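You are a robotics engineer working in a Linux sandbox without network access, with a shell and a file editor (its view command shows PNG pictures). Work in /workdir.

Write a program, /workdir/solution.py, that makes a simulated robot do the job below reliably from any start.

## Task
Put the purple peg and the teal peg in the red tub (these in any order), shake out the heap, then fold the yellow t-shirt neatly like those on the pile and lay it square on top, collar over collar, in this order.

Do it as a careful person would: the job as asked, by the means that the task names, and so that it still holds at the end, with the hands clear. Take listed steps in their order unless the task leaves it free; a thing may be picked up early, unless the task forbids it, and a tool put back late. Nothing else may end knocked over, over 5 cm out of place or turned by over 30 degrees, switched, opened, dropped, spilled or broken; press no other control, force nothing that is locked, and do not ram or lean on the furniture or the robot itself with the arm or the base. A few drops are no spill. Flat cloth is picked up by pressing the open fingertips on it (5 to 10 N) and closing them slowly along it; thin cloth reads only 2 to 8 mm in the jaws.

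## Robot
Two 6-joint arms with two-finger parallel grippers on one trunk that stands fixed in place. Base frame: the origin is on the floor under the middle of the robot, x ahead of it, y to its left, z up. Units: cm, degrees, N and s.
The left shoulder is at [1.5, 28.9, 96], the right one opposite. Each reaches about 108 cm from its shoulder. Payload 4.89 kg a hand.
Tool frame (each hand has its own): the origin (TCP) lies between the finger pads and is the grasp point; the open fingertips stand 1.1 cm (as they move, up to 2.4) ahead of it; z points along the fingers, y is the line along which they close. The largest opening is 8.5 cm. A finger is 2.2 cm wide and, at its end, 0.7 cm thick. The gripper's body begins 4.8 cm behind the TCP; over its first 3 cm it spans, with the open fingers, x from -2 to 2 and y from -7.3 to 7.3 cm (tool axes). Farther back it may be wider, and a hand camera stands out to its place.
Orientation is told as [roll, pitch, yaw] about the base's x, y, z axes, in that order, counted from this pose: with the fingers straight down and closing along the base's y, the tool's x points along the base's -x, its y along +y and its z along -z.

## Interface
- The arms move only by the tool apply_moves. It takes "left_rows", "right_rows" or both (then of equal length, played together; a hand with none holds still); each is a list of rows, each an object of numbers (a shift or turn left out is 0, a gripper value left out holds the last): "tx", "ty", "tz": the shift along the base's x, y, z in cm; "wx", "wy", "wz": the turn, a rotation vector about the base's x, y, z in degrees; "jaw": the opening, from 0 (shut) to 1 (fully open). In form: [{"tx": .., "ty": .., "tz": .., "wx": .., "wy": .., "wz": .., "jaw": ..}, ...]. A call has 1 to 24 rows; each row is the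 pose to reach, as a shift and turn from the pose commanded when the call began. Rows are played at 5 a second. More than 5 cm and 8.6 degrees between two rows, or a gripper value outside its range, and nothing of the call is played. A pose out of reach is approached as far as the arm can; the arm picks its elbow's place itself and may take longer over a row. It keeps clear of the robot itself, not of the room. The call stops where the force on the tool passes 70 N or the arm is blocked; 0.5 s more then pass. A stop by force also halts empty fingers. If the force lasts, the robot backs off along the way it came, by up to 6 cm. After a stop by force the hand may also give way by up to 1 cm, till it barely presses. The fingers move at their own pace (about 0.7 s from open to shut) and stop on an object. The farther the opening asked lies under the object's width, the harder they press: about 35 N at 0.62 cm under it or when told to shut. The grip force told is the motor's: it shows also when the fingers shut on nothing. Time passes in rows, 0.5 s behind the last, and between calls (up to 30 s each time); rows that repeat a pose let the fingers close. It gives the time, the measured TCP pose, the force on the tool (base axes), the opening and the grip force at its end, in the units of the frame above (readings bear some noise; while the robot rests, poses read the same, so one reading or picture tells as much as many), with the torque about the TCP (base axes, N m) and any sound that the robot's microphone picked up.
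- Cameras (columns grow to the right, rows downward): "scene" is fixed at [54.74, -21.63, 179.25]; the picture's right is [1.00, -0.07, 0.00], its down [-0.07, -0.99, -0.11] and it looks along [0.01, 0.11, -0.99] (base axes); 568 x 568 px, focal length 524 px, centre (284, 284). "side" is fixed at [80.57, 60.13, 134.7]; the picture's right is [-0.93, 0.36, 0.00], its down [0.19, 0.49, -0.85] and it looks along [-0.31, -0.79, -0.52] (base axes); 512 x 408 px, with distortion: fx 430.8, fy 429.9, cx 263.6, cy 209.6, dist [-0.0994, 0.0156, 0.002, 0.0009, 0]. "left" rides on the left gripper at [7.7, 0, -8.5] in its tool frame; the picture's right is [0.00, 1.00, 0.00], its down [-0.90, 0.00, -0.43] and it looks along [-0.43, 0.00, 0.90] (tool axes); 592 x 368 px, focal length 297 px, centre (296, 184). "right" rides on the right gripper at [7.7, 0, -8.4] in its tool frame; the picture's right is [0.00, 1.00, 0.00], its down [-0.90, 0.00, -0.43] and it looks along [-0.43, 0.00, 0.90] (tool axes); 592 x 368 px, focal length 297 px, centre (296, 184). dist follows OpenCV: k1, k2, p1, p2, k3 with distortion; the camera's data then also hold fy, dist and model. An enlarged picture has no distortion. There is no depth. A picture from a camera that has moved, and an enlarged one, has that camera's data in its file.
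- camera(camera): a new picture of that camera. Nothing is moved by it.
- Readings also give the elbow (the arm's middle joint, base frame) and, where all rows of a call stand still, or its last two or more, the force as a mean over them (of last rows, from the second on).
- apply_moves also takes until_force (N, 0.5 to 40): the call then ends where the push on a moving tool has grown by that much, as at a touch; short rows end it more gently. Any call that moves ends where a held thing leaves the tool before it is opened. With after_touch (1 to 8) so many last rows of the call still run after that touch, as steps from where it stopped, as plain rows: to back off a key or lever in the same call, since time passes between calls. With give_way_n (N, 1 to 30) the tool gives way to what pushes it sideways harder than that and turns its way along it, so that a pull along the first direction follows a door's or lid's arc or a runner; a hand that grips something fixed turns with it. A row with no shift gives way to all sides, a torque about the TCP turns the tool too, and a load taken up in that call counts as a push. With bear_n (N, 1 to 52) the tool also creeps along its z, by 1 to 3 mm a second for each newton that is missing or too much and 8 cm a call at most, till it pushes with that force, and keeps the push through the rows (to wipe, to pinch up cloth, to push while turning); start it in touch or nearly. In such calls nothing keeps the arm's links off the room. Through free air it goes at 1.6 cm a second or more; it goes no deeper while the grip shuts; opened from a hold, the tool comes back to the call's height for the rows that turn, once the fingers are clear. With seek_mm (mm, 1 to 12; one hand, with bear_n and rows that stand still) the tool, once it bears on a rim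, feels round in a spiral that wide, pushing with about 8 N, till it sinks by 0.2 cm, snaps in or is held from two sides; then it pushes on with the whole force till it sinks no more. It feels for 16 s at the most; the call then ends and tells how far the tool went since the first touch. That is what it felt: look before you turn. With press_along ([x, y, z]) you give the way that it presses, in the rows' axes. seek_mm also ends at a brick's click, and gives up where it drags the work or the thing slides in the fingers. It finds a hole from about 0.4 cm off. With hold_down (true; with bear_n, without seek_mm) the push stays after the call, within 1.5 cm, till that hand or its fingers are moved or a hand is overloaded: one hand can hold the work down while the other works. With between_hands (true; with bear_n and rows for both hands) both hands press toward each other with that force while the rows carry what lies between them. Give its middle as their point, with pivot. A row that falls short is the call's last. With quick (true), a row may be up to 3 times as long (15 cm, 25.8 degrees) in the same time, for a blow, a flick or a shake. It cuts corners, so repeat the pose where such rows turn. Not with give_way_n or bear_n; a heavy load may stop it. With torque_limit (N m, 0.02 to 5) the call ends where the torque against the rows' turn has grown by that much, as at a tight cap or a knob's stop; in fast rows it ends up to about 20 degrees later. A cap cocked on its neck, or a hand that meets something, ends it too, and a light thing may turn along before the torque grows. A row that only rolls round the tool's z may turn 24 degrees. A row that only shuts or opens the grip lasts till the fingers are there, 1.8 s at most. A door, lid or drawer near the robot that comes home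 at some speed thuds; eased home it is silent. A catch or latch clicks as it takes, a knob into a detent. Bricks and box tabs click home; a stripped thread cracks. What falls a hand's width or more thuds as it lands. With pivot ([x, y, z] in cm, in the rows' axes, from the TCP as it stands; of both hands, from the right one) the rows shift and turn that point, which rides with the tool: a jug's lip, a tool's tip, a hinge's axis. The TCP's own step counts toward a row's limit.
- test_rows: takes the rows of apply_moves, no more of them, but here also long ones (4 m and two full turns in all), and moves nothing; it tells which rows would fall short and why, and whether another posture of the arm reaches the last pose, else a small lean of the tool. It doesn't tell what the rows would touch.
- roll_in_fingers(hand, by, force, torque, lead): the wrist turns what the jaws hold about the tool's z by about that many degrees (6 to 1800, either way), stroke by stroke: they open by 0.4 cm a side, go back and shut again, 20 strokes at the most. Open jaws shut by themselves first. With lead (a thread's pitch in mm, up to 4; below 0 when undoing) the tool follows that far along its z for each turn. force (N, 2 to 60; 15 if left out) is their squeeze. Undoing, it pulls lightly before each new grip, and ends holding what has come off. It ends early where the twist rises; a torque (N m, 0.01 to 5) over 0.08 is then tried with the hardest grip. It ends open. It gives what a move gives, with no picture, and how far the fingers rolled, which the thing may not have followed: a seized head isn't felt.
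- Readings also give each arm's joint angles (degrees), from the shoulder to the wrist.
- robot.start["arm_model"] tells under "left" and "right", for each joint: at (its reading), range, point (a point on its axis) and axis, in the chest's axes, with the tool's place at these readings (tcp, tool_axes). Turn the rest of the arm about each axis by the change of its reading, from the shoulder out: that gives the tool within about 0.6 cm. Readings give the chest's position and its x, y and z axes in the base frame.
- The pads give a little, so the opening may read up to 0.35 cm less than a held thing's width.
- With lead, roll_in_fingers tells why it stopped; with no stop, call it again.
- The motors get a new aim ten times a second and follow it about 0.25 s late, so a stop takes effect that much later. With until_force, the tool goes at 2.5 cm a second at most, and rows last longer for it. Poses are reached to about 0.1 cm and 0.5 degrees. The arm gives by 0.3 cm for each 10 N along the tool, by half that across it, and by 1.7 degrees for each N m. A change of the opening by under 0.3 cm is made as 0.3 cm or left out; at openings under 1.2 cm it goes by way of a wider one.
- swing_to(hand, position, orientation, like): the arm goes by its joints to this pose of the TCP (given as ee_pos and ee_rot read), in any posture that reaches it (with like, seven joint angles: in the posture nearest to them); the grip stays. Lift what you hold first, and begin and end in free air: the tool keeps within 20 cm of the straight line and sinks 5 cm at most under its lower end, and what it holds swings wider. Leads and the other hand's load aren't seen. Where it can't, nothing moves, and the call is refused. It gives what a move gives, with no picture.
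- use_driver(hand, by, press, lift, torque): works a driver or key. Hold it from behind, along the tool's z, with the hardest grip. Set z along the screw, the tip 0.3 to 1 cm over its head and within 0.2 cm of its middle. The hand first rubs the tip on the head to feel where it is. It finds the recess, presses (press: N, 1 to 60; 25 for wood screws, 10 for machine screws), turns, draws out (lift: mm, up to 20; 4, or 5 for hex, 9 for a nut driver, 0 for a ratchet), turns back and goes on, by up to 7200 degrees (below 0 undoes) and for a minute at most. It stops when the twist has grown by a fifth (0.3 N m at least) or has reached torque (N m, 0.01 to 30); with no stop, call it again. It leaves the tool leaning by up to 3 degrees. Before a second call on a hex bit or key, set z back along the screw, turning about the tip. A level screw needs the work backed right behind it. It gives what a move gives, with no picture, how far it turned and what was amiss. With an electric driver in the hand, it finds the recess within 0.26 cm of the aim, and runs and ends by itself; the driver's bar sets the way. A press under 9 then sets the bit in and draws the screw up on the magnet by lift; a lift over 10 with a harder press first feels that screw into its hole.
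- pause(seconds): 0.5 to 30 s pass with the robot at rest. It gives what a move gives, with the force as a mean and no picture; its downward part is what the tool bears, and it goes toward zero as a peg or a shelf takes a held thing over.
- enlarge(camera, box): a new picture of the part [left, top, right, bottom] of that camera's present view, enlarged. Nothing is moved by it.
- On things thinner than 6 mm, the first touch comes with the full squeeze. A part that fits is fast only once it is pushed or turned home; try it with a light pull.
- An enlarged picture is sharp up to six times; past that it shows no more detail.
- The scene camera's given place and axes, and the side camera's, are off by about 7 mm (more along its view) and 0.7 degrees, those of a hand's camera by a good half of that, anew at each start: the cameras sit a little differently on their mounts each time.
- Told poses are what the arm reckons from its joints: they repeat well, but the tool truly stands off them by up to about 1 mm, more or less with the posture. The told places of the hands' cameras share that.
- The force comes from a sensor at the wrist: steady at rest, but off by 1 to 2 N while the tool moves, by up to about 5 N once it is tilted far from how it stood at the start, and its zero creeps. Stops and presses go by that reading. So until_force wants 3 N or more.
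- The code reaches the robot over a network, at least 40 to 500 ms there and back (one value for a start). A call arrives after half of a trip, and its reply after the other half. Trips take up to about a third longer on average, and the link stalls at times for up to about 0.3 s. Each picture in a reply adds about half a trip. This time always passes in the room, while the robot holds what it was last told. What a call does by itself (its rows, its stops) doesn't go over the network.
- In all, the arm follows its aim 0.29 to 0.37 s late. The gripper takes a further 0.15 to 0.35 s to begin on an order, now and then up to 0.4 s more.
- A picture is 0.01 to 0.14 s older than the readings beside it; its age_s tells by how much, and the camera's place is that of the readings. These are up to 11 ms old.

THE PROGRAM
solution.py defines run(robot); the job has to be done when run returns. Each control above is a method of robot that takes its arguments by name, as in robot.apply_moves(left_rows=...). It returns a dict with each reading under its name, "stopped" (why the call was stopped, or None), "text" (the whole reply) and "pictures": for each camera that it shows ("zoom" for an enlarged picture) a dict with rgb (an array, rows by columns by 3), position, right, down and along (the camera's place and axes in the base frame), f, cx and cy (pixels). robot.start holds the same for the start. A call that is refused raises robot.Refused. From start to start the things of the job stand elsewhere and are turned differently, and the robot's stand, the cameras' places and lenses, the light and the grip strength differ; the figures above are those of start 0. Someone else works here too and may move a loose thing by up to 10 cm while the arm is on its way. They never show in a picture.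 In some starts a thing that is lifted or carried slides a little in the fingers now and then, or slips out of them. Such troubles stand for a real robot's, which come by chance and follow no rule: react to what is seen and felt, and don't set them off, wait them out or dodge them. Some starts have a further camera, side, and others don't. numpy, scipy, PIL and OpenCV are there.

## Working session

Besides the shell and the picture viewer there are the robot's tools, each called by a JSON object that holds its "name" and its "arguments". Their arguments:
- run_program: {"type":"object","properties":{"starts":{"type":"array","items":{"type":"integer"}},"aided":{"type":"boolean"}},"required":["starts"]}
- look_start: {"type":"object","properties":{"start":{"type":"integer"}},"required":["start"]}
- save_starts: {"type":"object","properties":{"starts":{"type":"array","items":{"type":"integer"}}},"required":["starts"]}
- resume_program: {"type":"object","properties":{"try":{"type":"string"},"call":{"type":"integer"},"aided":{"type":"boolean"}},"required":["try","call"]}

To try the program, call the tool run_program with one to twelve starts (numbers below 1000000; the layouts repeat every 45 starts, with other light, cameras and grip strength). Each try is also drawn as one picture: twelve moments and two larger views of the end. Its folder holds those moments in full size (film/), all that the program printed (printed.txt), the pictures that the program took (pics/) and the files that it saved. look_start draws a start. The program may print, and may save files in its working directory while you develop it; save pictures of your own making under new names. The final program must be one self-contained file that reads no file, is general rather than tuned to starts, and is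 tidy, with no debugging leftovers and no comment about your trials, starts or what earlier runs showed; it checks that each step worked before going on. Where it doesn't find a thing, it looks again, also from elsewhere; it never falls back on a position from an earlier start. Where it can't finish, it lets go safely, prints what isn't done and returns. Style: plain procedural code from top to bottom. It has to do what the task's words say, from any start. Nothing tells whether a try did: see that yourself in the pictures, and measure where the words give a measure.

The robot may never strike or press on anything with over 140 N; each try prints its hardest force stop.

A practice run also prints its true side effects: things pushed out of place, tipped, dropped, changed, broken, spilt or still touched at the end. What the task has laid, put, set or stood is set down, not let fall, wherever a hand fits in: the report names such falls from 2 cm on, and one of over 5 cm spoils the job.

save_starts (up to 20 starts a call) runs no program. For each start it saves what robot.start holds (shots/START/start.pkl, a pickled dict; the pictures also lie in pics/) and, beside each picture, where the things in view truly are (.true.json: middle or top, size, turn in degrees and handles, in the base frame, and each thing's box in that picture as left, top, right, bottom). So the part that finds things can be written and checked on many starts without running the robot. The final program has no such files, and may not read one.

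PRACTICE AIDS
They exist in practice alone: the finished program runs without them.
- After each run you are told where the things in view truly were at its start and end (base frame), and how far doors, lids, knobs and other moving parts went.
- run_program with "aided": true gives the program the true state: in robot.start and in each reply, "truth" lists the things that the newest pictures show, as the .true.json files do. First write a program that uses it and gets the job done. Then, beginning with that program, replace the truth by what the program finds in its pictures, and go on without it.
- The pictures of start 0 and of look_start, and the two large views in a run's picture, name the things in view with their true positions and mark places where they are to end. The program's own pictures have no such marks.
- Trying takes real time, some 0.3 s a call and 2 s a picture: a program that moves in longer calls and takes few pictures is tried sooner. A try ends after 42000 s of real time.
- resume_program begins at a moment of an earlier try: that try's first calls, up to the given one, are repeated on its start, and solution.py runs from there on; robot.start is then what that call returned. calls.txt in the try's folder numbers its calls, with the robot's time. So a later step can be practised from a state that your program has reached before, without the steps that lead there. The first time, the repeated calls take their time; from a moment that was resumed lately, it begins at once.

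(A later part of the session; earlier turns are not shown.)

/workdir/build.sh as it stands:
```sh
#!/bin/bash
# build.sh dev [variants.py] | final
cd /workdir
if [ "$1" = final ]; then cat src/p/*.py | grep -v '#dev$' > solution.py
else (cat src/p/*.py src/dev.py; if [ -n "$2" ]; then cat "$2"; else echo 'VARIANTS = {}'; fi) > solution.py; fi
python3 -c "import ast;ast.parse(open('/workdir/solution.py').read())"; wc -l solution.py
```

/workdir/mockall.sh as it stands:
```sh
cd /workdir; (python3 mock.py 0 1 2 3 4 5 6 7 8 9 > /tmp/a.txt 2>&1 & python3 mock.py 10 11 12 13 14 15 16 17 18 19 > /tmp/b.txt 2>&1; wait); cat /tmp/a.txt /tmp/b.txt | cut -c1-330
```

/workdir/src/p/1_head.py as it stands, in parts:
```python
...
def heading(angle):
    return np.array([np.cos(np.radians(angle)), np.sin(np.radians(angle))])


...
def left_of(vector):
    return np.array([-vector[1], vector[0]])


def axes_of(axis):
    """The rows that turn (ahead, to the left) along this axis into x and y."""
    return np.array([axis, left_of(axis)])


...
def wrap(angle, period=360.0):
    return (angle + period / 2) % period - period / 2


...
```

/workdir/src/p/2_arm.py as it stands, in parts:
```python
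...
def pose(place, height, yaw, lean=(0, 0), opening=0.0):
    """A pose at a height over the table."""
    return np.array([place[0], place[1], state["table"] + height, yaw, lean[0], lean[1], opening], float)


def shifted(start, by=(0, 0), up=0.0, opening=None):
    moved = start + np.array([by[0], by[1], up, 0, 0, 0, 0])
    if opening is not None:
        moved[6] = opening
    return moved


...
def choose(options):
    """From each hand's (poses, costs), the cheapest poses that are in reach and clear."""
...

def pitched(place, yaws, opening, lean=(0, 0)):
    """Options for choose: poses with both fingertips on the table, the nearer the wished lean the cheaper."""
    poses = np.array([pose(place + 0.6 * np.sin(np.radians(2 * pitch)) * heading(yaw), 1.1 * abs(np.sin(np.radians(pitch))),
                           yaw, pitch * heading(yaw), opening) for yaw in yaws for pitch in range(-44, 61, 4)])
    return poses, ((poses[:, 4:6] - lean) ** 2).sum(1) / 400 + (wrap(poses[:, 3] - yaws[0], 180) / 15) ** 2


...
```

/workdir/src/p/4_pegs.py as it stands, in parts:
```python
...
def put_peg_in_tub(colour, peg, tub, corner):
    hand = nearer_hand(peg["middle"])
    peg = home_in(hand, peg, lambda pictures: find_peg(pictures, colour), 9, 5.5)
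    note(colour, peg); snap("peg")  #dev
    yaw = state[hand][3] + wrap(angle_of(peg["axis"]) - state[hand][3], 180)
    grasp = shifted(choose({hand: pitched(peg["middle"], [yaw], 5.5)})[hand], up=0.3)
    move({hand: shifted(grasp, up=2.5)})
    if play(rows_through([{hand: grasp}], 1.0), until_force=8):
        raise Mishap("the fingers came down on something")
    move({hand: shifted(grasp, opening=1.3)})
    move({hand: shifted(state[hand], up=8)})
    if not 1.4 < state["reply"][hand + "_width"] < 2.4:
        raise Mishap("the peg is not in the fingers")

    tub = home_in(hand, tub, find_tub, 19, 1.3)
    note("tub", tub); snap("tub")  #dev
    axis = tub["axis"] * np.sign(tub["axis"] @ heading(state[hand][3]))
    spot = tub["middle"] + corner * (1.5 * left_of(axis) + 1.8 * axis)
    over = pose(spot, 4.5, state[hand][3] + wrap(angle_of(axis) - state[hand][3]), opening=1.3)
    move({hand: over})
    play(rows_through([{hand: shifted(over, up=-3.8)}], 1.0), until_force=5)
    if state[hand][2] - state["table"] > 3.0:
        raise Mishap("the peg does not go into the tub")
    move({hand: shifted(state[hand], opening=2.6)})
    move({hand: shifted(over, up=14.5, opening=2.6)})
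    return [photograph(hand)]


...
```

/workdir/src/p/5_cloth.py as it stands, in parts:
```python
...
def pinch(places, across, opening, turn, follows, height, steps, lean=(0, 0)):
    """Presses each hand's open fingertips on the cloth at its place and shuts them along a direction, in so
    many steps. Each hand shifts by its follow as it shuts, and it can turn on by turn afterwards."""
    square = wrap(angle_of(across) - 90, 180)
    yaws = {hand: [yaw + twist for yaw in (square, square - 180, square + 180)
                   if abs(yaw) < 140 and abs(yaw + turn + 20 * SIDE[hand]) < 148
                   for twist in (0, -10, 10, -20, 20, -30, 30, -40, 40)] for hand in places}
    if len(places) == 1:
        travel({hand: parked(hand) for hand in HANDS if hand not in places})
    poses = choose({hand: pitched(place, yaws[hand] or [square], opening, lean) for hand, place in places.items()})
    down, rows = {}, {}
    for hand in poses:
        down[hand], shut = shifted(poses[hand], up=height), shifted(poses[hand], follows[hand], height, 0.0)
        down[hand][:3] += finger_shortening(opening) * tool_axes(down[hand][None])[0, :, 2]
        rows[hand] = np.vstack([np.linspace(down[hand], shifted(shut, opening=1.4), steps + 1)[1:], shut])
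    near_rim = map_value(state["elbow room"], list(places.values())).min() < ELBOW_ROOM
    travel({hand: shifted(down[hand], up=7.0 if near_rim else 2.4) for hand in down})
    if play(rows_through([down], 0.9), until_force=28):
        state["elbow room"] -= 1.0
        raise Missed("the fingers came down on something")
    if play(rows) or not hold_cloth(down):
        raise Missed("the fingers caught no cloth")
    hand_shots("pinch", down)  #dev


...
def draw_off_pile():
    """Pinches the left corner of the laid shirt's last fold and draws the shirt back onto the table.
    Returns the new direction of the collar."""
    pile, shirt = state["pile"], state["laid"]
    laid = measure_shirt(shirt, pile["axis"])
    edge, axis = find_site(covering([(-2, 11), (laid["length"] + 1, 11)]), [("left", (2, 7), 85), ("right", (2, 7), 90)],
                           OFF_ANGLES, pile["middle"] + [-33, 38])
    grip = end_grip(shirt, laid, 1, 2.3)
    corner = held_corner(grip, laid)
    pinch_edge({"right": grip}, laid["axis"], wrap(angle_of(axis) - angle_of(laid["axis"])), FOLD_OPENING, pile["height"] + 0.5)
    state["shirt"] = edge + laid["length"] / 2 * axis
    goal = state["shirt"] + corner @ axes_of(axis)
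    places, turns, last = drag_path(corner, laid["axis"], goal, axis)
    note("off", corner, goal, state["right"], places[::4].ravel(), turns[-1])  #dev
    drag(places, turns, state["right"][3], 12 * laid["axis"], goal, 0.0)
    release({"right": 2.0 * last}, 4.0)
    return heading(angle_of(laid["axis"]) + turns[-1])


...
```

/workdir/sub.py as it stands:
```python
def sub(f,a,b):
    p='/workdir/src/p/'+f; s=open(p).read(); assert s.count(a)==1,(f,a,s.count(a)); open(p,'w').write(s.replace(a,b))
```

```bash
cd /workdir; for d in runs/015_start* runs/016_start*; do echo -n "$(basename $d) "; grep -h 'table by touch' $d/log.txt | cut -d' ' -f4 | tr '\n' ' '; grep -h 'pile felt' $d/log.txt | sed 's/.*width/width/; s/sides.*height/h/' | tr '\n' ' '; grep -h "feel<study_pile.*until" $d/log.txt | sed 's/.*| //' | cut -c1-80; done
```

```text
015_start20 73.99 width:17.14 length:20.86 middle:[ 95.6 -42.4] h:4.03} [ 92.5 -42.3  78.   90.2  -0.1  -0. ] F[-0.2 -0.3 -0.2] w0.00 stopped in row 4 (
015_start21 74.02 width:17.25 length:20.72 middle:[100.8 -38. ] h:4.028} [ 97.9 -38.2  78.1  90.3   5.1  -0.2] F[ 0.9 -0.6  0.1] w0.00 stopped in row 4 (
015_start22 73.99 width:16.92 length:21.04 middle:[ 96.5 -47.9] h:4} [ 93.5 -47.8  78.   89.7   0.1  -0. ] F[-0.2  0.3  0.3] w0.00 stopped in row 5 (
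015_start229 73.97 width:17.29 length:21.35 middle:[ 98.8 -55.6] h:4.048} [ 95.7 -55.1  78.1  90.    5.    0.2] F[ 0.   0.  -0.5] w0.00 stopped in row 4 (
015_start23 73.98 width:17.65 length:21.42 middle:[ 99.  -54.7] h:4.048} [ 96.1 -54.3  78.1  89.9   4.9  -0. ] F[-0.4 -0.1 -0.3] w0.00 stopped in row 4 (
015_start230 73.98 width:17.27 length:21.07 middle:[104.  -46.8] h:3.72} [100.8 -46.6  77.9  89.9  14.9   0.1] F[-2.   0.4  0.8] w0.00 stopped in row 5 (
015_start233 73.99 width:17.26 length:20.98 middle:[ 98.4 -47.1] h:4.08} [ 95.4 -47.   78.1  89.8  -0.3   0.1] F[-0.3 -0.4 -0.2] w0.00 stopped in row 4 (
015_start236 73.94 width:17.45 length:21.08 middle:[109.8 -32.8] h:3.931} [106.7 -33.1  78.2  90.   25.1  -0.1] F[-0.6 -0.2 -0.5] w0.00 stopped in row 4 (
015_start238 73.99 width:17.6 length:21.41 middle:[ 98.8 -43.5] h:3.73} [ 95.7 -43.5  77.7  90.2   0.2   0.1] F[-1.   0.1  6.3] w0.00 stopped in row 5 (
015_start239 73.98 width:17.25 length:20.99 middle:[102.5 -44.1] h:3.743} [ 99.3 -43.9  77.8  90.1   9.8   0.1] F[-0.7  0.2  1. ] w0.00 stopped in row 5 (
015_start24 74.02 width:17.68 length:21.24 middle:[107.7 -47.9] h:3.658} [104.6 -47.7  77.9  90.2  20.2   0.2] F[ 0.3 -1.3  2.8] w0.00 stopped in row 5 (
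015_start25 73.87 width:17.38 length:20.95 middle:[108.  -36.6] h:3.56} [104.6 -36.8  77.7  89.8  20.3   0.1] F[0.7 0.2 3.7] w0.00 stopped in row 5 (rig
016_start270 74 width:17.29 length:21.01 middle:[101.  -43.8] h:4.028} [ 98.  -43.8  78.1  89.9   5.1  -0.1] F[-0.2 -0.2  0.9] w0.00 stopped in row 4 (
016_start273 74.03 width:17.41 length:21.14 middle:[108.1 -50.3] h:3.694} [104.9 -50.   78.   90.   19.9  -4.8] F[-1.4 -0.5  3.6] w0.00 stopped in row 5 (
016_start274 74.01 width:16.5 length:20.8 middle:[ 99.4 -55.6] h:4.078} [ 96.4 -55.2  78.1  89.9   5.    0.3] F[ 0.7 -0.5 -0.4] w0.00 stopped in row 4 (
016_start278 74 width:17.13 length:20.98 middle:[ 98.5 -46.5] h:4.12} [ 95.6 -46.4  78.1  90.1  -0.1   0.1] F[ 1.  -0.4 -0.4] w0.00 stopped in row 4 (
016_start280 73.98 width:17.23 length:20.69 middle:[109.7 -31.4] h:4.092} [106.8 -31.7  78.4  90.1  24.9   5.2] F[ 0.3 -0.6  0.5] w0.00 stopped in row 4 (
016_start281 73.98 width:17.2 length:20.7 middle:[109.5 -32.1] h:3.951} [106.5 -32.4  78.2  90.1  25.1   0.1] F[-0.4 -1.3 -1.4] w0.00 stopped in row 4 (
016_start283 73.93 width:17.39 length:21.2 middle:[ 99.4 -43.5] h:3.978} [ 96.4 -43.5  78.   90.    5.1  -0. ] F[-0.3  0.3  0.4] w0.00 stopped in row 4 (
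016_start284 73.97 width:17.26 length:21.06 middle:[102.2 -44.7] h:4.034} [ 99.3 -44.5  78.1  90.    9.9  -0. ] F[-0.2 -0.1 -0.2] w0.00 stopped in row 4 (
016_start290 74 width:17.01 length:20.74 middle:[ 96.2 -42.2] h:4.14} [ 93.2 -42.2  78.1  89.7   0.    0.2] F[-0.3  0.4 -0.1] w0.00 stopped in row 4 (
016_start292 73.94 width:17.39 length:21.24 middle:[ 97.8 -47.6] h:4.1} [ 94.8 -47.4  78.   90.    0.    0. ] F[-0.4 -0.2  0.1] w0.00 stopped in row 4 (
016_start294 73.99 width:18.17 length:21.76 middle:[107.6 -48. ] h:3.567} [104.4 -47.7  77.8  89.8  20.1  -0.2] F[-0.9 -1.   3.6] w0.00 stopped in row 5 (
016_start295 74.02 width:17.69 length:21.48 middle:[107.9 -36.6] h:4.017} [104.9 -36.7  78.3  89.8  20.1   0.1] F[-0.5  0.9  0.7] w0.00 stopped in row 4 (
```

```bash
cd /workdir; cat > /tmp/ed3.py <<'EOF'
import sys; sys.path.insert(0,'/workdir')
from sub import sub
sub('2_arm.py','''def pitched(place, yaws, opening, lean=(0, 0)):
    """Options for choose: poses with both fingertips on the table, the nearer the wished lean the cheaper."""
    poses = np.array([pose(place + 0.6 * np.sin(np.radians(2 * pitch)) * heading(yaw), 1.1 * abs(np.sin(np.radians(pitch))),
                           yaw, pitch * heading(yaw), opening) for yaw in yaws for pitch in range(-44, 61, 4)])
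''','''def pitched(place, height, yaws, opening, lean=(0, 0)):
    """Options for choose: poses with both fingertips at a height, the nearer the wished lean the cheaper."""
    poses = np.array([pose(place + 0.6 * np.sin(np.radians(2 * pitch)) * heading(yaw),
                           height + 1.1 * abs(np.sin(np.radians(pitch))), yaw, pitch * heading(yaw), opening)
                      for yaw in yaws for pitch in range(-44, 61, 4)])
''')
sub('4_pegs.py','''shifted(choose({hand: pitched(peg["middle"], [yaw], 5.5)})[hand], up=0.3)''','''choose({hand: pitched(peg["middle"], 0.3, [yaw], 5.5)})[hand]''')
sub('5_cloth.py','''    poses = choose({hand: pitched(place, yaws[hand] or [square], opening, lean) for hand, place in places.items()})
    down, rows = {}, {}
    for hand in poses:
        down[hand], shut = shifted(poses[hand], up=height), shifted(poses[hand], follows[hand], height, 0.0)
''','''    down = choose({hand: pitched(place, height, yaws[hand] or [square], opening, lean) for hand, place in places.items()})
    rows = {}
    for hand in down:
        shut = shifted(down[hand], follows[hand], opening=0.0)
''')
sub('5_cloth.py','pile["height"] + 0.5)','pile["height"] + 0.35)')
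EOF
python3 /tmp/ed3.py; ./build.sh dev; V="{'FORCE_AGAIN':1}" ./mockall.sh; for n in 0 3 7 10 11 14; do grep -v '^  \.' /tmp/mk/x_start$n/log.txt | grep -E '^off|TIGHT|^flip|^path|^site|TROUBLE' | cut -c1-250; echo; done; grep -l -E 'TROUBLE|MISSED|MISHAP' /tmp/mk/x_start*/log.txt
```

```text
1428 solution.py
start 0 sim 319 cpu 10.6 stage 11 {}
start 1 sim 322 cpu 8.7 stage 11 {}
start 2 sim 322 cpu 11.0 stage 11 {}
start 3 sim 322 cpu 11.1 stage 11 {('pinch', 1): [0.0, 1.3, 0.0]}
start 4 sim 330 cpu 10.3 stage 11 {}
start 5 sim 317 cpu 10.1 stage 11 {('pinch', 3): [0.0, 1.9, 0.0]}
start 6 sim 318 cpu 12.1 stage 11 {}
start 7 sim 315 cpu 10.2 stage 11 {}
start 8 sim 324 cpu 9.9 stage 11 {}
start 9 sim 326 cpu 8.7 stage 11 {}
start 10 sim 323 cpu 9.1 stage 11 {('pinch', 8): [0.0, 0.0, 2.4]}
start 11 sim 321 cpu 10.6 stage 11 {('pinch', 8): [0.0, 0.0, 3.8], ('drag', 8): [0.0, 0.0, 1.0]}
start 12 sim 323 cpu 10.6 stage 11 {}
start 13 sim 321 cpu 11.1 stage 11 {}
start 14 sim 320 cpu 11.2 stage 11 {}
start 15 sim 328 cpu 10.0 stage 11 {('feel', 0): [0.0, 0.0, 1.2]}
start 16 sim 328 cpu 10.8 stage 11 {}
start 17 sim 321 cpu 9.5 stage 11 {}
start 18 sim 324 cpu 8.7 stage 11 {}
start 19 sim 324 cpu 9.2 stage 11 {}
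site 0.3524 [ 73. -21.] 90
site 1.354 [61. -9.] 8
site 0.3071 [ 79. -15.] 125
flip -62.82 {left:[  69.3    9.8   99.9 -145.    -8.6    7.3    0. ] right:[59.   2.6 99.9 35.  -8.6  7.3  0. ]} {left:[  82.5   -8.9   75.6 -145.     6.4    2.3    0. ] right:[ 72.1 -16.2  75.6  35.   -8.6  12.3   0. ]}
path miss 1.13 slant 35.71 24.5 reach 102.6
site 0.01536 [68. -6.] -25
path miss 0.3037 slant 59.62 22.62 reach 84.01
off [-8.3  7.8] [74.3 -0.3] [ 89.9 -46.1  78.5 -37.    0.    0.    0. ] [ 89.9 -46.1  83.5 -36.7  82.5 -26.5  82.1 -18.5  80.6 -11.5  78.1  -5.2  74.3  -0.3] -77.7
site 0.1539 [ 81. -12.] 76
flip 100.7 {left:[ 80.8  15.9 101.  -14.    3.6   9.6   0. ] right:[ 94.3  12.5 101.  166.   28.6  29.6   0. ]} {left:[ 74.9  -7.4  75.6 -14.    3.6   4.6   0. ] right:[ 88.5 -10.8  75.6 166.    3.6  19.6   0. ]}
path miss 0.6391 slant 29.57 22.01 reach 101.3

site 1.504 [ 77. -20.] 90
site 1.603 [ 64. -13.] 8
site 1.267 [ 83. -17.] 125
flip -62.92 {left:[  73.4    7.9   99.9 -145.    -8.6    7.3    0. ] right:[62.9  0.6 99.9 35.  -8.6  7.3  0. ]} {left:[  86.5  -10.9   75.6 -145.    16.4    2.3    0. ] right:[ 76.1 -18.2  75.6  35.   -8.6  12.3   0. ]}
path miss 9.797 slant 51.13 41.47 reach 107
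site 0.1327 [ 73. -10.] -25
path miss 0.2639 slant 44.85 25.66 reach 90.96
off [-8.7  8. ] [79.3 -4.1] [ 96.7 -48.5  78.3 -54.    0.    0.    0. ] [ 96.7 -48.5  90.6 -40.   88.3 -30.7  87.2 -22.5  85.6 -15.2  83.3  -8.8  79.3  -4.1] -60.69
site 0.3148 [ 83. -17.] 76
flip 100.7 {left:[ 82.7  10.9 101.  -14.    3.6   4.6   0. ] right:[ 96.3   7.5 101.  166.   33.6  19.6   0. ]} {left:[ 76.9 -12.4  75.6 -14.    8.6   4.6   0. ] right:[ 90.5 -15.8  75.6 166.    3.6  19.6   0. ]}
path miss 8.358 slant 54.88 45.02 reach 107

site 0.06521 [ 71. -22.] 90
site 1.587 [ 58. -10.] 12
site 0.09276 [ 78. -10.] 125
flip -67.23 {left:[  68.3   14.9   99.9 -145.   -13.6    7.3    0. ] right:[58.   7.6 99.9 35.  -8.6  7.3  0. ]} {left:[  81.4   -3.9   75.6 -145.    -3.6    2.3    0. ] right:[ 71.1 -11.2  75.6  35.   -8.6  12.3   0. ]}
path miss 1.25 slant 36.7 27.1 reach 99.18
site 0.02106 [63. -4.] -25
path miss 0.2546 slant 55.77 14.07 reach 78.05
off [-8.3  7.7] [69.3  1.6] [ 84.  -42.2  78.5 -46.    0.    0.    0. ] [ 84.  -42.2  78.8 -33.7  77.7 -24.5  77.4 -17.   76.  -10.3  73.3  -4.   69.3   1.6] -68.77
site 0.09568 [ 78. -10.] 76
flip 100.7 {left:[ 77.7  18.  101.1 -14.    3.6   9.6   0. ] right:[ 91.4  14.6 101.1 166.   23.6  29.6   0. ]} {left:[ 71.9  -5.4  75.6 -14.    3.6   4.6   0. ] right:[ 85.5  -8.8  75.6 166.    3.6  14.6   0. ]}
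path miss 0.7761 slant 35.49 21.34 reach 98.83

site 3.866 [ 79. -23.] 90
site 8.211 [70.  3.] -8
site 0.6781 [91.  1.] 125
flip -46.63 {left:[  81.3   26.   100.  -145.    -8.6    7.3    0. ] right:[ 70.9  18.6 100.   35.   -3.6  17.3   0. ]} {left:[  94.5    7.1   75.6 -145.    11.4    2.3    0. ] right:[84.1 -0.2 75.6 35.  -8.6 12.3  0. ]}
path miss 6.229 slant 33.28 29.78 reach 107
site 0.1219 [75.  5.] -25
path miss 0.3812 slant 58.82 12.67 reach 93.2
off [-8.7  8.1] [81.4 10.9] [ 98.9 -34.6  78.3 -33.    3.4  -2.2   0. ] [ 98.9 -34.6  91.8 -25.9  89.8 -15.8  88.8  -7.7  87.1  -0.7  84.7   5.8  81.4  10.9] -81.63
site 0.7147 [78. -8.] 76
flip 100.7 {left:[ 77.7  19.9 101.  -14.    3.6   9.6   0. ] right:[ 91.4  16.5 101.  166.   28.6  29.6   0. ]} {left:[ 71.9  -3.4  75.6 -14.    3.6   4.6   0. ] right:[ 85.6  -6.8  75.6 166.    3.6  14.6   0. ]}
path miss 9.671 slant 51.33 38.3 reach 107

site 1.183 [ 75. -18.] 90
site 0.7879 [64.  3.] 0
site 0.328 [86. -2.] 125
flip -54.98 {left:[  76.5   22.5   99.5 -145.    -8.6    2.3    0. ] right:[66.2 15.3 99.5 35.  -8.6  7.3  0. ]} {left:[  89.4    4.1   75.6 -145.     6.4    7.3    0. ] right:[79.1 -3.2 75.6 35.  -8.6 12.3  0. ]}
path miss 16.25 slant 64.98 58.72 reach 107
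site 0.1168 [75.  5.] -25
path miss 0.3239 slant 43.46 17.63 reach 93.1
off [-8.7  8.1] [81.3 11. ] [ 98.4 -30.6  78.3 126.    2.4  -3.2   0. ] [ 98.4 -30.6  92.4 -22.8  89.7 -14.3  88.2  -6.6  86.7   0.3  84.6   6.4  81.3  11. ] -60.67
site 0.7092 [78. -8.] 76
flip 100.6 {left:[ 77.7  19.9 101.  -14.    3.6   9.6   0. ] right:[ 91.4  16.5 101.  166.   28.6  29.6   0. ]} {left:[ 71.9  -3.4  75.6 -14.    3.6   4.6   0. ] right:[ 85.6  -6.8  75.6 166.    3.6  14.6   0. ]}
path miss 15.71 slant 80.16 79.41 reach 107

site 0.1594 [ 72. -21.] 90
site 0.2042 [57. -3.] 0
site 0.1295 [82. -9.] 125
flip -54.88 {left:[  72.4   15.7   99.8 -145.   -13.6    7.3    0. ] right:[62.1  8.5 99.8 35.  -8.6  7.3  0. ]} {left:[  85.4   -2.9   75.6 -145.     6.4    7.3    0. ] right:[ 75.1 -10.2  75.6  35.   -8.6  12.3   0. ]}
path miss 3.322 slant 54.82 52.5 reach 107
site 0.002177 [70. -6.] -25
path miss 0.2049 slant 38.81 15.25 reach 85.9
off [-8.4  7.8] [76.2 -0.3] [ 91.9 -40.3  78.4 -66.9   0.    0.    0. ] [ 91.9 -40.3  87.2 -32.9  85.2 -25.   84.1 -17.9  82.5 -11.4  80.1  -5.4  76.2  -0.3] -47.9
site 0.2062 [ 81. -12.] 76
flip 100.8 {left:[ 80.7  15.9 101.  -14.    3.6   9.6   0. ] right:[ 94.3  12.5 101.  166.   28.6  29.6   0. ]} {left:[ 74.9  -7.4  75.6 -14.    8.6   4.6   0. ] right:[ 88.5 -10.8  75.6 166.    3.6  14.6   0. ]}
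path miss 2.738 slant 58.48 53.36 reach 107
```

```bash
cd /workdir; python3 - <<'EOF'
from sub import sub
sub('2_arm.py','(wrap(poses[:, 3] - yaws[0], 180) / 15) ** 2','(wrap(poses[:, 3] - yaws[0], 180) / 15) ** 2 + abs(poses[:, 3]) / 1e4')
EOF
echo 'VARIANTS = {n: dict(FORCE_AGAIN=1) for n in (319, 318, 326, 323, 335, 329, 337, 315, 26, 27, 28, 29)}' > src/v17.py
./build.sh dev src/v17.py; V="{'FORCE_AGAIN':1}" ./mockall.sh; grep -l -E 'TROUBLE|MISSED|MISHAP' /tmp/mk/x_start*/log.txt; rm -rf runs/00[2-9]* runs/01[0-2]*; du -sh runs; ls runs | head -50
```

```text
1428 solution.py
start 0 sim 319 cpu 9.2 stage 11 {}
start 1 sim 322 cpu 11.6 stage 11 {}
start 2 sim 322 cpu 8.6 stage 11 {}
start 3 sim 322 cpu 8.6 stage 11 {('pinch', 1): [0.0, 1.3, 0.0]}
start 4 sim 330 cpu 9.2 stage 11 {}
start 5 sim 317 cpu 8.6 stage 11 {('pinch', 3): [0.0, 1.9, 0.0]}
start 6 sim 318 cpu 8.5 stage 11 {}
start 7 sim 315 cpu 9.1 stage 11 {}
start 8 sim 324 cpu 9.8 stage 11 {}
start 9 sim 326 cpu 10.4 stage 11 {}
start 10 sim 323 cpu 10.8 stage 11 {('pinch', 8): [0.0, 0.0, 2.4]}
start 11 sim 323 cpu 10.6 stage 11 {('pinch', 8): [0.0, 0.0, 3.8], ('drag', 8): [0.0, 0.0, 1.0]}
start 12 sim 323 cpu 9.5 stage 11 {}
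start 13 sim 321 cpu 9.0 stage 11 {}
start 14 sim 320 cpu 9.0 stage 11 {}
start 15 sim 328 cpu 9.9 stage 11 {('feel', 0): [0.0, 0.0, 1.2]}
start 16 sim 328 cpu 11.2 stage 11 {}
start 17 sim 321 cpu 9.2 stage 11 {}
start 18 sim 324 cpu 9.7 stage 11 {}
start 19 sim 324 cpu 12.7 stage 11 {}
1.1G	runs
013_start135
013_start136
013_start137
013_start138
013_start139
013_start141
013_start142
013_start144
013_start145
013_start146
013_start149
013_start152
014_start180
014_start183
014_start184
014_start185
014_start188
014_start189
014_start190
014_start192
014_start193
014_start195
014_start198
014_start199
015_start20
015_start21
015_start22
015_start229
015_start23
015_start230
015_start233
015_start236
015_start238
015_start239
015_start24
015_start25
016_start270
016_start273
016_start274
016_start278
016_start280
016_start281
016_start283
016_start284
016_start290
016_start292
016_start294
016_start295
```

```bash
cd /workdir; grep -A8 -m1 '^laid' /tmp/mk/x_start11/log.txt | cut -c1-260; grep -B3 -m1 '^laid' /tmp/mk/x_start11/log.txt | cut -c1-260; grep -A8 -m1 '^laid' /tmp/mk/x_start10/log.txt | cut -c1-260
```

```text
laid {origin:[100.9 -38.7] axis:<36.0> width:20.8 length:23.8 middle:[110.5 -31.7] sides:[10.43 10.46] area:494.3} beyond [-1.   0.  -0.8 -0.5] short [0.7 0.7 0.7 0.7]
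site 0.1168 [75.  5.] -25
  . travel<pinch n15  clk 244.6 real 9 | [ 52.  36. 112.   0.  -0.   0.] F[0 0 0] w8.50 | [ 97.  -31.7  80.3 -54.    2.4  -3.2] F[0 0 0] w5.00  
  . pinch<pinch_edge n3 {until_force:28} clk 245.9 real 9 | [ 52.  36. 112.   0.  -0.   0.] F[0 0 0] w8.50 | [ 97.  -31.7  77.9 -54.    2.4  -3.2] F[0 0 0] w5.00  
  . pinch<pinch_edge n5  clk 247.6 real 9 | [ 52.  36. 112.   0.  -0.   0.] F[0 0 0] w8.50 | [ 98.4 -30.6  78.3 -54.    2.4  -3.2] F[0 0 0] w0.40  
path miss 0.3239 slant 43.46 17.63 reach 93.1
off [-8.7  8.1] [81.3 11. ] [ 98.4 -30.6  78.3 -54.    2.4  -3.2   0. ] [ 98.4 -30.6  92.4 -22.8  89.7 -14.3  88.2  -6.6  86.7   0.3  84.6   6.4  81.3  11. ] -60.67
  . drag<draw_off_pile n24  clk 253.1 real 9 | [ 52.  36. 112.   0.  -0.   0.] F[0 0 0] w8.50 | [  83.9    7.7   79.  -116.8   10.7   -5.4] F[0 0 0] w0.40  
  . drag<draw_off_pile n3  clk 254.4 real 9 | [ 52.  36. 112.   0.  -0.   0.] F[0 0 0] w8.50 | [  81.3   11.    75.6 -114.7   10.9   -5. ] F[0 0 0] w0.40  
  . release<draw_onto_pile n3  clk 234.1 real 9 | [ 90.5  10.1 109.8 -55.   15.5 -22.1] F[0 0 0] w8.50 | [105.2 -45.2  84.5 -37.7  30.   -0.3] F[0 0 0] w4.00  
  . travel<pile_pictures n13  clk 237.4 real 9 | [ 52.  36. 112.   0.  -0.   0.] F[0 0 0] w8.50 | [ 92.5 -18.5 107.2 -36.3  19.3 -14.2] F[0 0 0] w8.50  
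  . travel<pile_pictures n11  clk 240.6 real 9 | [ 52.  36. 112.   0.  -0.   0.] F[0 0 0] w8.50 | [ 95.4 -47.9 107.2  47.7  16.2  17.8] F[0 0 0] w8.50  
laid {origin:[100.9 -38.7] axis:<36.0> width:20.8 length:23.8 middle:[110.5 -31.7] sides:[10.43 10.46] area:494.3} beyond [-1.   0.  -0.8 -0.5] short [0.7 0.7 0.7 0.7]
laid {origin:[104.1 -41.4] axis:<57.0> width:20.79 length:23.89 middle:[110.6 -31.3] sides:[10.44 10.45] area:495.8} beyond [-1.  -0.2 -0.6 -0.5] short [0.7 0.7 0.7 0.7]
site 0.1219 [75.  5.] -25
  . travel<pinch n12  clk 243 real 8 | [ 52.  36. 112.  -0.   0.   0.] F[0 0 0] w8.50 | [ 98.  -36.1  80.3 -33.    3.4  -2.2] F[0 0 0] w5.00  
  . pinch<pinch_edge n3 {until_force:28} clk 244.3 real 8 | [ 52.  36. 112.  -0.   0.   0.] F[0 0 0] w8.50 | [ 98.  -36.1  77.9 -33.    3.4  -2.2] F[0 0 0] w5.00  
  . pinch<pinch_edge n5  clk 246 real 8 | [ 52.  36. 112.  -0.   0.   0.] F[0 0 0] w8.50 | [ 98.9 -34.6  78.3 -33.    3.4  -2.2] F[0 0 0] w0.40  
path miss 0.3812 slant 58.82 12.67 reach 93.2
off [-8.7  8.1] [81.4 10.9] [ 98.9 -34.6  78.3 -33.    3.4  -2.2   0. ] [ 98.9 -34.6  91.8 -25.9  89.8 -15.8  88.8  -7.7  87.1  -0.7  84.7   5.8  81.4  10.9] -81.63
  . drag<draw_off_pile n24  clk 251.5 real 9 | [ 52.  36. 112.  -0.   0.   0.] F[0 0 0] w8.50 | [  86.     2.6   79.  -114.9   10.9   -5. ] F[0 0 0] w0.40  
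  . drag<draw_off_pile n6  clk 253.4 real 9 | [ 52.  36. 112.  -0.   0.   0.] F[0 0 0] w8.50 | [  81.4   10.9   75.6 -114.6   10.9   -5. ] F[0 0 0] w0.40  
```

```bash
cd /workdir; python3 - <<'EOF'
from sub import sub
sub('5_cloth.py','''FOLD_OPENING, pile["height"] + 0.35)''','''FOLD_OPENING, pile["height"] + 0.35,
               -16 * left_of(laid["axis"]))''')
sub('5_cloth.py','''12 * laid["axis"], goal, 0.0)''','''(12, -12) @ axes_of(laid["axis"]), goal, 0.0)''')
EOF
./build.sh dev src/v17.py; V="{'FORCE_AGAIN':1}" ./mockall.sh; grep -l -E 'TROUBLE|MISSED|MISHAP' /tmp/mk/x_start*/log.txt
```

```text
1429 solution.py
start 0 sim 319 cpu 11.5 stage 11 {}
start 1 sim 322 cpu 10.5 stage 11 {}
start 2 sim 322 cpu 11.2 stage 11 {}
start 3 sim 323 cpu 9.8 stage 11 {('pinch', 1): [0.0, 1.3, 0.0]}
start 4 sim 331 cpu 10.0 stage 11 {}
start 5 sim 318 cpu 11.4 stage 11 {('pinch', 3): [0.0, 1.9, 0.0]}
start 6 sim 318 cpu 12.0 stage 11 {}
start 7 sim 315 cpu 12.9 stage 11 {}
start 8 sim 324 cpu 10.0 stage 11 {}
start 9 sim 326 cpu 11.1 stage 11 {}
start 10 sim 324 cpu 11.3 stage 11 {}
start 11 sim 323 cpu 12.3 stage 11 {}
start 12 sim 323 cpu 9.6 stage 11 {}
start 13 sim 321 cpu 11.5 stage 11 {}
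start 14 sim 320 cpu 9.8 stage 11 {}
start 15 sim 329 cpu 11.7 stage 11 {('feel', 0): [0.0, 0.0, 1.2]}
start 16 sim 328 cpu 12.4 stage 11 {}
start 17 sim 321 cpu 11.2 stage 11 {}
start 18 sim 323 cpu 11.2 stage 11 {}
start 19 sim 323 cpu 11.8 stage 11 {}
```

{"name": "run_program", "arguments": {"starts": [319,318,326,323,335,329,337,315,26,27,28,29], "aided": true}}

```text
start 319: the program ran to its end; ended at 423 s after 176 calls; force stops 0; side effects: none; picture: runs/017_start319/film.png
truly, at the start (base frame, cm): purple peg middle [64.0, -32.4, 74.8], turned -104.0 degrees; red tub top [43.8, -0.8, 74.4], turned 138.0 degrees; teal peg middle [77.9, -44.2, 74.8], turned 47.0 degrees; yellow t-shirt middle [74.7, -12.9, 77.2], its own corners (two of the hem, then the upper outer ends) [[79.9, -7.0, 74.1], [75.5, -12.7, 74.1], [64.3, -9.4, 74.1], [84.0, -14.5, 74.1]], the middle of its top edge [67.2, -17.2, 74.5], 21% lying open; red tub middle [43.8, -0.8, 75.5], turned -42.0 degrees; small washing basket middle [65.1, 21.1, 78.2], turned -134.0 degrees
truly, at the end (base frame, cm): purple peg middle [45.9, -1.1, 75.2], turned 131.0 degrees; red tub top [43.5, -1.1, 74.4], turned 138.0 degrees; teal peg middle [40.8, -1.4, 75.2], turned -42.0 degrees; yellow t-shirt middle [97.0, -56.7, 79.6], its own corners (two of the hem, then the upper outer ends) [[102.1, -50.0, 79.3], [105.0, -53.1, 78.8], [103.1, -52.3, 78.9], [102.5, -56.2, 79.1]], the middle of its top edge [104.4, -48.8, 78.0], 27% lying open; folded blue t-shirt middle [96.8, -59.7, 77.1], turned -53.0 degrees; folded green t-shirt middle [98.5, -57.6, 75.0], turned -62.0 degrees; small washing basket middle [65.1, 21.1, 78.2], turned -134.0 degrees
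Not done: lay it square on the pile (an edge of the shirt lies 3.6 cm off the pile's).

start 318: the program ran to its end; ended at 561 s after 215 calls; force stops 0; side effects: none; picture: runs/017_start318/film.png
truly, at the start (base frame, cm): purple peg middle [72.6, -30.4, 74.8], turned -32.0 degrees; red tub top [52.5, 0.8, 74.4], turned 107.0 degrees; teal peg middle [88.3, -33.4, 74.8], turned 13.0 degrees; yellow t-shirt middle [84.4, -7.6, 77.2], its own corners (two of the hem, then the upper outer ends) [[79.2, -13.5, 74.1], [83.6, -7.8, 74.1], [94.8, -11.1, 74.1], [75.1, -6.1, 74.1]], the middle of its top edge [91.9, -3.3, 74.5], 20% lying open; red tub middle [52.5, 0.8, 75.5], turned -73.0 degrees; small washing basket middle [73.9, 23.7, 78.2], turned -135.0 degrees
truly, at the end (base frame, cm): purple peg middle [54.8, -0.4, 75.2], turned -76.0 degrees; red tub top [52.5, 0.8, 74.4], turned 107.0 degrees; teal peg middle [50.7, 1.7, 75.2], turned -73.0 degrees; yellow t-shirt middle [109.2, -47.3, 79.6], its own corners (two of the hem, then the upper outer ends) [[116.4, -41.7, 78.7], [115.0, -53.2, 79.3], [113.9, -44.7, 79.7], [112.6, -45.7, 79.0]], the middle of its top edge [119.9, -41.2, 78.6], 28% lying open; folded blue t-shirt middle [108.7, -49.6, 77.1], turned -54.0 degrees; folded green t-shirt middle [109.6, -49.1, 75.0], turned -57.0 degrees

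start 326: the program ran to its end; ended at 371 s after 176 calls; force stops 0; side effects: none; picture: runs/017_start326/film.png
truly, at the start (base frame, cm): purple peg middle [77.9, -20.0, 74.8], turned -48.0 degrees; red tub top [51.4, 14.1, 74.4], turned 129.0 degrees; teal peg middle [89.1, -23.2, 74.8], turned 39.0 degrees; yellow t-shirt middle [85.3, 4.8, 77.2], its own corners (two of the hem, then the upper outer ends) [[90.5, 10.7, 74.1], [86.1, 5.0, 74.1], [74.9, 8.2, 74.1], [94.6, 3.2, 74.1]], the middle of its top edge [77.8, 0.4, 74.5], 21% lying open; red tub middle [51.4, 14.1, 75.5], turned -51.0 degrees; small washing basket middle [79.6, 37.5, 78.2], turned -146.0 degrees
truly, at the end (base frame, cm): purple peg middle [53.7, 13.8, 75.2], turned -55.0 degrees; red tub top [51.3, 14.1, 74.4], turned 129.0 degrees; teal peg middle [48.9, 14.6, 75.2], turned -52.0 degrees; yellow t-shirt middle [107.9, -30.7, 79.5], its own corners (two of the hem, then the upper outer ends) [[109.1, -19.0, 77.5], [114.9, -24.4, 79.8], [113.2, -25.9, 80.3], [112.5, -25.4, 80.0]], the middle of its top edge [116.3, -24.4, 79.7], 27% lying open; folded blue t-shirt middle [110.1, -32.0, 77.1], turned -55.0 degrees; folded green t-shirt middle [110.9, -31.4, 75.0], turned -57.0 degrees
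Not done: lay it square on the pile (an edge of the shirt lies 5.1 cm off the pile's).

start 323: the program ran to its end; ended at 398 s after 175 calls; force stops 0; side effects: none; picture: runs/017_start323/film.png
truly, at the start (base frame, cm): purple peg middle [68.4, -29.6, 74.8], turned -144.0 degrees; red tub top [42.4, -1.0, 74.4], turned 130.0 degrees; teal peg middle [82.3, -36.5, 74.8], turned -79.0 degrees; yellow t-shirt middle [78.2, -9.4, 77.2], its own corners (two of the hem, then the upper outer ends) [[83.5, -3.4, 74.1], [79.0, -9.2, 74.1], [67.8, -5.9, 74.1], [87.5, -10.9, 74.1]], the middle of its top edge [70.7, -13.7, 74.5], 21% lying open; red tub middle [42.4, -1.0, 75.5], turned -50.0 degrees; small washing basket middle [70.2, 24.9, 78.2], turned -137.0 degrees
truly, at the end (base frame, cm): purple peg middle [44.4, -1.7, 75.2], turned 122.0 degrees; red tub top [41.9, -1.3, 74.4], turned 131.0 degrees; teal peg middle [39.2, -1.2, 75.2], turned -50.0 degrees; yellow t-shirt middle [97.3, -45.5, 79.5], its own corners (two of the hem, then the upper outer ends) [[100.5, -37.4, 78.9], [109.2, -42.9, 78.9], [103.2, -43.3, 79.6], [101.3, -42.7, 79.5]], the middle of its top edge [103.5, -37.1, 78.9], 29% lying open; folded blue t-shirt middle [98.6, -46.5, 77.1], turned -43.0 degrees; folded green t-shirt middle [99.0, -45.5, 75.0], turned -46.0 degrees; small washing basket middle [70.2, 24.9, 78.2], turned -137.0 degrees
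Not done: lay it square on the pile (an edge of the shirt lies 3.4 cm off the pile's).

start 335: the program ran to its end; ended at 406 s after 191 calls; force stops 0; side effects: none; picture: runs/017_start335/film.png
truly, at the start (base frame, cm): purple peg middle [68.1, -24.3, 74.8], turned -52.0 degrees; red tub top [45.8, -0.8, 74.4], turned 148.0 degrees; teal peg middle [82.1, -28.4, 74.8], turned 140.0 degrees; yellow t-shirt middle [78.2, -2.3, 77.2], its own corners (two of the hem, then the upper outer ends) [[83.5, 3.6, 74.1], [79.0, -2.1, 74.1], [67.8, 1.2, 74.1], [87.5, -3.8, 74.1]], the middle of its top edge [70.7, -6.6, 74.5], 21% lying open; red tub middle [45.8, -0.8, 75.5], turned -32.0 degrees; small washing basket middle [72.7, 33.5, 78.2], turned -135.0 degrees
truly, at the end (base frame, cm): purple peg middle [48.4, 0.3, 75.2], turned -34.0 degrees; red tub top [46.0, -0.6, 74.4], turned 149.0 degrees; teal peg middle [43.5, -0.5, 75.2], turned 149.0 degrees; yellow t-shirt middle [92.9, -47.2, 79.5], its own corners (two of the hem, then the upper outer ends) [[96.3, -36.4, 80.0], [102.2, -46.9, 79.8], [99.2, -45.1, 79.7], [97.6, -43.8, 78.7]], the middle of its top edge [99.5, -39.2, 79.3], 28% lying open; folded blue t-shirt middle [93.9, -47.8, 77.1], turned -50.0 degrees; folded green t-shirt middle [95.3, -45.2, 75.0], turned -50.0 degrees; small washing basket middle [72.7, 33.5, 78.2], turned -135.0 degrees
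Not done: lay it square on the pile (an edge of the shirt lies 4.0 cm off the pile's).

start 329: the program ran to its end; ended at 400 s after 189 calls; force stops 0; side effects: none; picture: runs/017_start329/film.png
truly, at the start (base frame, cm): purple peg middle [68.8, -22.0, 74.8], turned 38.0 degrees; red tub top [43.7, 4.9, 74.4], turned 164.0 degrees; teal peg middle [81.5, -34.7, 74.8], turned -82.0 degrees; yellow t-shirt middle [77.3, -0.5, 77.2], its own corners (two of the hem, then the upper outer ends) [[72.1, -6.5, 74.1], [76.5, -0.7, 74.1], [87.8, -4.0, 74.1], [68.0, 1.0, 74.1]], the middle of its top edge [84.9, 3.8, 74.5], 20% lying open; red tub middle [43.7, 4.9, 75.5], turned -16.0 degrees; small washing basket middle [72.7, 33.4, 78.2], turned -148.0 degrees
truly, at the end (base frame, cm): purple peg middle [45.4, 5.4, 75.2], turned -22.0 degrees; red tub top [43.5, 4.5, 74.4], turned 165.0 degrees; teal peg middle [41.0, 3.1, 75.2], turned -16.0 degrees; yellow t-shirt middle [100.9, -44.6, 79.6], its own corners (two of the hem, then the upper outer ends) [[107.9, -37.9, 78.9], [107.7, -40.6, 79.2], [102.5, -39.5, 79.5], [102.7, -43.7, 79.0]], the middle of its top edge [111.1, -41.5, 78.3], 26% lying open; folded blue t-shirt middle [102.7, -44.2, 77.1], turned -67.0 degrees; folded green t-shirt middle [103.1, -43.2, 75.0], turned -69.0 degrees; small washing basket middle [72.7, 33.4, 78.2], turned -148.0 degrees

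start 337: the program ran to its end; ended at 385 s after 176 calls; force stops 0; side effects: none; picture: runs/017_start337/film.png
truly, at the start (base frame, cm): purple peg middle [64.5, -28.7, 74.8], turned 58.0 degrees; red tub top [43.7, -4.1, 74.4], turned 108.0 degrees; teal peg middle [81.1, -38.8, 74.8], turned -150.0 degrees; yellow t-shirt middle [77.3, -7.6, 77.2], its own corners (two of the hem, then the upper outer ends) [[72.1, -13.5, 74.1], [76.5, -7.8, 74.1], [87.8, -11.1, 74.1], [68.0, -6.1, 74.1]], the middle of its top edge [84.9, -3.3, 74.5], 20% lying open; small washing basket middle [70.6, 26.6, 78.2], turned -133.0 degrees; red tub middle [43.7, -4.1, 75.5], turned -72.0 degrees
truly, at the end (base frame, cm): purple peg middle [45.8, -5.0, 75.2], turned -75.0 degrees; red tub top [43.7, -4.1, 74.4], turned 108.0 degrees; teal peg middle [41.6, -2.8, 75.2], turned 108.0 degrees; yellow t-shirt middle [97.2, -47.0, 79.5], its own corners (two of the hem, then the upper outer ends) [[105.8, -39.3, 79.6], [106.9, -49.9, 79.0], [107.0, -46.3, 78.8], [98.1, -45.7, 80.3]], the middle of its top edge [104.2, -38.4, 79.8], 28% lying open; folded blue t-shirt middle [97.4, -47.7, 77.1], turned -68.0 degrees; folded green t-shirt middle [98.2, -46.3, 75.0], turned -67.0 degrees; small washing basket middle [70.6, 26.6, 78.2], turned -133.0 degrees
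Not done: lay it square on the pile (an edge of the shirt lies 2.9 cm off the pile's).

start 315: the program ran to its end; ended at 442 s after 175 calls; force stops 0; side effects: none; picture: runs/017_start315/film.png
truly, at the start (base frame, cm): purple peg middle [68.5, -25.4, 74.8], turned 7.0 degrees; red tub top [46.1, 0.0, 74.4], turned 158.0 degrees; teal peg middle [85.9, -29.9, 74.8], turned -168.0 degrees; yellow t-shirt middle [80.9, -4.1, 77.2], its own corners (two of the hem, then the upper outer ends) [[75.6, -10.0, 74.1], [80.1, -4.3, 74.1], [91.3, -7.5, 74.1], [71.6, -2.5, 74.1]], the middle of its top edge [88.4, 0.3, 74.5], 20% lying open; small washing basket middle [70.2, 26.7, 78.2], turned -132.0 degrees; red tub middle [46.1, 0.0, 75.5], turned -22.0 degrees
truly, at the end (base frame, cm): purple peg middle [48.4, 0.3, 75.2], turned -27.0 degrees; red tub top [45.9, -0.3, 74.4], turned 158.0 degrees; teal peg middle [43.5, -1.3, 75.2], turned 158.0 degrees; yellow t-shirt middle [98.9, -43.9, 79.2], its own corners (two of the hem, then the upper outer ends) [[95.6, -31.3, 76.6], [101.9, -37.4, 79.0], [104.4, -38.0, 79.3], [102.5, -36.6, 78.6]], the middle of its top edge [105.6, -35.4, 78.3], 31% lying open; folded blue t-shirt middle [101.2, -43.8, 77.1], turned -37.0 degrees; folded green t-shirt middle [101.3, -42.3, 75.0], turned -40.0 degrees; small washing basket middle [70.2, 26.7, 78.2], turned -132.0 degrees
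Not done: lay it square on the pile (an edge of the shirt lies 4.0 cm off the pile's).

start 26: the program ran to its end; ended at 400 s after 175 calls; force stops 0; side effects: none; picture: runs/017_start26/film.png
truly, at the start (base frame, cm): purple peg middle [75.2, -18.1, 74.8], turned -166.0 degrees; red tub top [52.6, 15.3, 74.4], turned 143.0 degrees; teal peg middle [89.4, -25.8, 74.8], turned -20.0 degrees; yellow t-shirt middle [84.4, 6.5, 77.2], its own corners (two of the hem, then the upper outer ends) [[79.2, 0.6, 74.1], [83.6, 6.3, 74.1], [94.8, 3.1, 74.1], [75.1, 8.1, 74.1]], the middle of its top edge [91.9, 10.9, 74.5], 20% lying open; red tub middle [52.6, 15.3, 75.5], turned -37.0 degrees; small washing basket middle [79.7, 39.7, 78.2], turned -148.0 degrees
truly, at the end (base frame, cm): purple peg middle [55.1, 15.9, 75.2], turned 137.0 degrees; red tub top [52.6, 15.3, 74.4], turned 143.0 degrees; teal peg middle [50.3, 15.4, 75.2], turned -37.0 degrees; yellow t-shirt middle [99.9, -41.1, 79.6], its own corners (two of the hem, then the upper outer ends) [[104.8, -33.2, 79.1], [106.8, -39.0, 78.9], [104.3, -35.8, 79.5], [105.1, -41.5, 79.1]], the middle of its top edge [107.1, -33.1, 78.5], 26% lying open; folded blue t-shirt middle [101.6, -41.1, 77.1], turned -53.0 degrees; folded green t-shirt middle [104.6, -37.3, 75.0], turned -48.0 degrees; red tub middle [52.6, 15.3, 75.5], turned -37.0 degrees

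start 27: the program ran to its end; ended at 354 s after 177 calls; force stops 0; side effects: none; picture: runs/017_start27/film.png
truly, at the start (base frame, cm): purple peg middle [64.4, -22.2, 74.8], turned -40.0 degrees; red tub top [48.0, 5.4, 74.4], turned 136.0 degrees; teal peg middle [82.9, -29.5, 74.8], turned -58.0 degrees; yellow t-shirt middle [78.2, -2.3, 77.2], its own corners (two of the hem, then the upper outer ends) [[83.5, 3.6, 74.1], [79.0, -2.1, 74.1], [67.8, 1.2, 74.1], [87.5, -3.8, 74.1]], the middle of its top edge [70.7, -6.6, 74.5], 21% lying open; small washing basket middle [72.1, 29.5, 78.2], turned -120.0 degrees; red tub middle [48.0, 5.4, 75.5], turned -44.0 degrees
truly, at the end (base frame, cm): purple peg middle [50.5, 5.6, 75.2], turned -47.0 degrees; red tub top [48.1, 5.5, 74.4], turned 136.0 degrees; teal peg middle [45.8, 5.8, 75.2], turned -45.0 degrees; yellow t-shirt middle [96.3, -44.3, 79.4], its own corners (two of the hem, then the upper outer ends) [[97.7, -34.2, 78.7], [101.5, -38.9, 78.8], [100.6, -37.5, 79.9], [102.8, -40.0, 79.0]], the middle of its top edge [102.4, -35.1, 78.3], 28% lying open; folded blue t-shirt middle [97.8, -44.6, 77.1], turned -40.0 degrees; folded green t-shirt middle [98.2, -43.2, 75.0], turned -43.0 degrees; small washing basket middle [72.1, 29.5, 78.2], turned -120.0 degrees
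Not done: lay it square on the pile (an edge of the shirt lies 2.7 cm off the pile's).

start 28: the program ran to its end; ended at 429 s after 176 calls; force stops 0; side effects: none; picture: runs/017_start28/film.png
truly, at the start (base frame, cm): purple peg middle [69.4, -26.5, 74.8], turned -73.0 degrees; red tub top [44.6, 4.5, 74.4], turned 154.0 degrees; teal peg middle [84.7, -32.3, 74.8], turned 144.0 degrees; yellow t-shirt middle [78.2, -2.3, 77.2], its own corners (two of the hem, then the upper outer ends) [[83.5, 3.6, 74.1], [79.0, -2.1, 74.1], [67.8, 1.2, 74.1], [87.5, -3.8, 74.1]], the middle of its top edge [70.7, -6.6, 74.5], 21% lying open; red tub middle [44.6, 4.5, 75.5], turned -26.0 degrees; small washing basket middle [69.7, 31.7, 78.2], turned -130.0 degrees
truly, at the end (base frame, cm): purple peg middle [46.9, 5.7, 75.2], turned -30.0 degrees; red tub top [44.7, 4.7, 74.4], turned 154.0 degrees; teal peg middle [42.3, 4.4, 75.2], turned 154.0 degrees; yellow t-shirt middle [102.7, -38.6, 79.6], its own corners (two of the hem, then the upper outer ends) [[107.0, -29.4, 79.0], [110.4, -38.1, 79.9], [111.1, -35.9, 79.5], [107.6, -35.7, 78.7]], the middle of its top edge [107.8, -28.3, 78.4], 29% lying open; folded blue t-shirt middle [104.2, -38.8, 77.1], turned -48.0 degrees; folded green t-shirt middle [104.8, -37.8, 75.0], turned -49.0 degrees; small washing basket middle [69.7, 31.7, 78.2], turned -130.0 degrees
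Not done: lay it square on the pile (an edge of the shirt lies 4.7 cm off the pile's).

start 29: the program ran to its end; ended at 414 s after 176 calls; force stops 0; side effects: none; picture: runs/017_start29/film.png
truly, at the start (base frame, cm): purple peg middle [74.4, -32.9, 74.8], turned -101.0 degrees; red tub top [56.0, -7.0, 74.4], turned 114.0 degrees; teal peg middle [86.7, -34.9, 74.8], turned -43.0 degrees; yellow t-shirt middle [84.4, -7.6, 77.2], its own corners (two of the hem, then the upper outer ends) [[79.2, -13.5, 74.1], [83.6, -7.8, 74.1], [94.8, -11.1, 74.1], [75.1, -6.1, 74.1]], the middle of its top edge [91.9, -3.3, 74.5], 20% lying open; red tub middle [56.0, -7.0, 75.5], turned -66.0 degrees; small washing basket middle [75.5, 20.5, 78.2], turned -118.0 degrees
truly, at the end (base frame, cm): purple peg middle [57.7, -8.2, 75.2], turned 106.0 degrees; red tub top [55.4, -7.3, 74.4], turned 115.0 degrees; teal peg middle [52.8, -6.4, 75.2], turned -65.0 degrees; yellow t-shirt middle [109.5, -51.1, 79.7], its own corners (two of the hem, then the upper outer ends) [[107.7, -41.2, 79.0], [116.8, -44.7, 79.3], [113.9, -46.1, 80.2], [107.6, -47.9, 79.7]], the middle of its top edge [109.2, -41.3, 78.3], 27% lying open; folded blue t-shirt middle [110.6, -49.9, 77.1], turned -23.0 degrees; folded green t-shirt middle [110.6, -48.8, 75.0], turned -26.0 degrees
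Not done: lay it square on the pile (an edge of the shirt lies 3.1 cm off the pile's).
```

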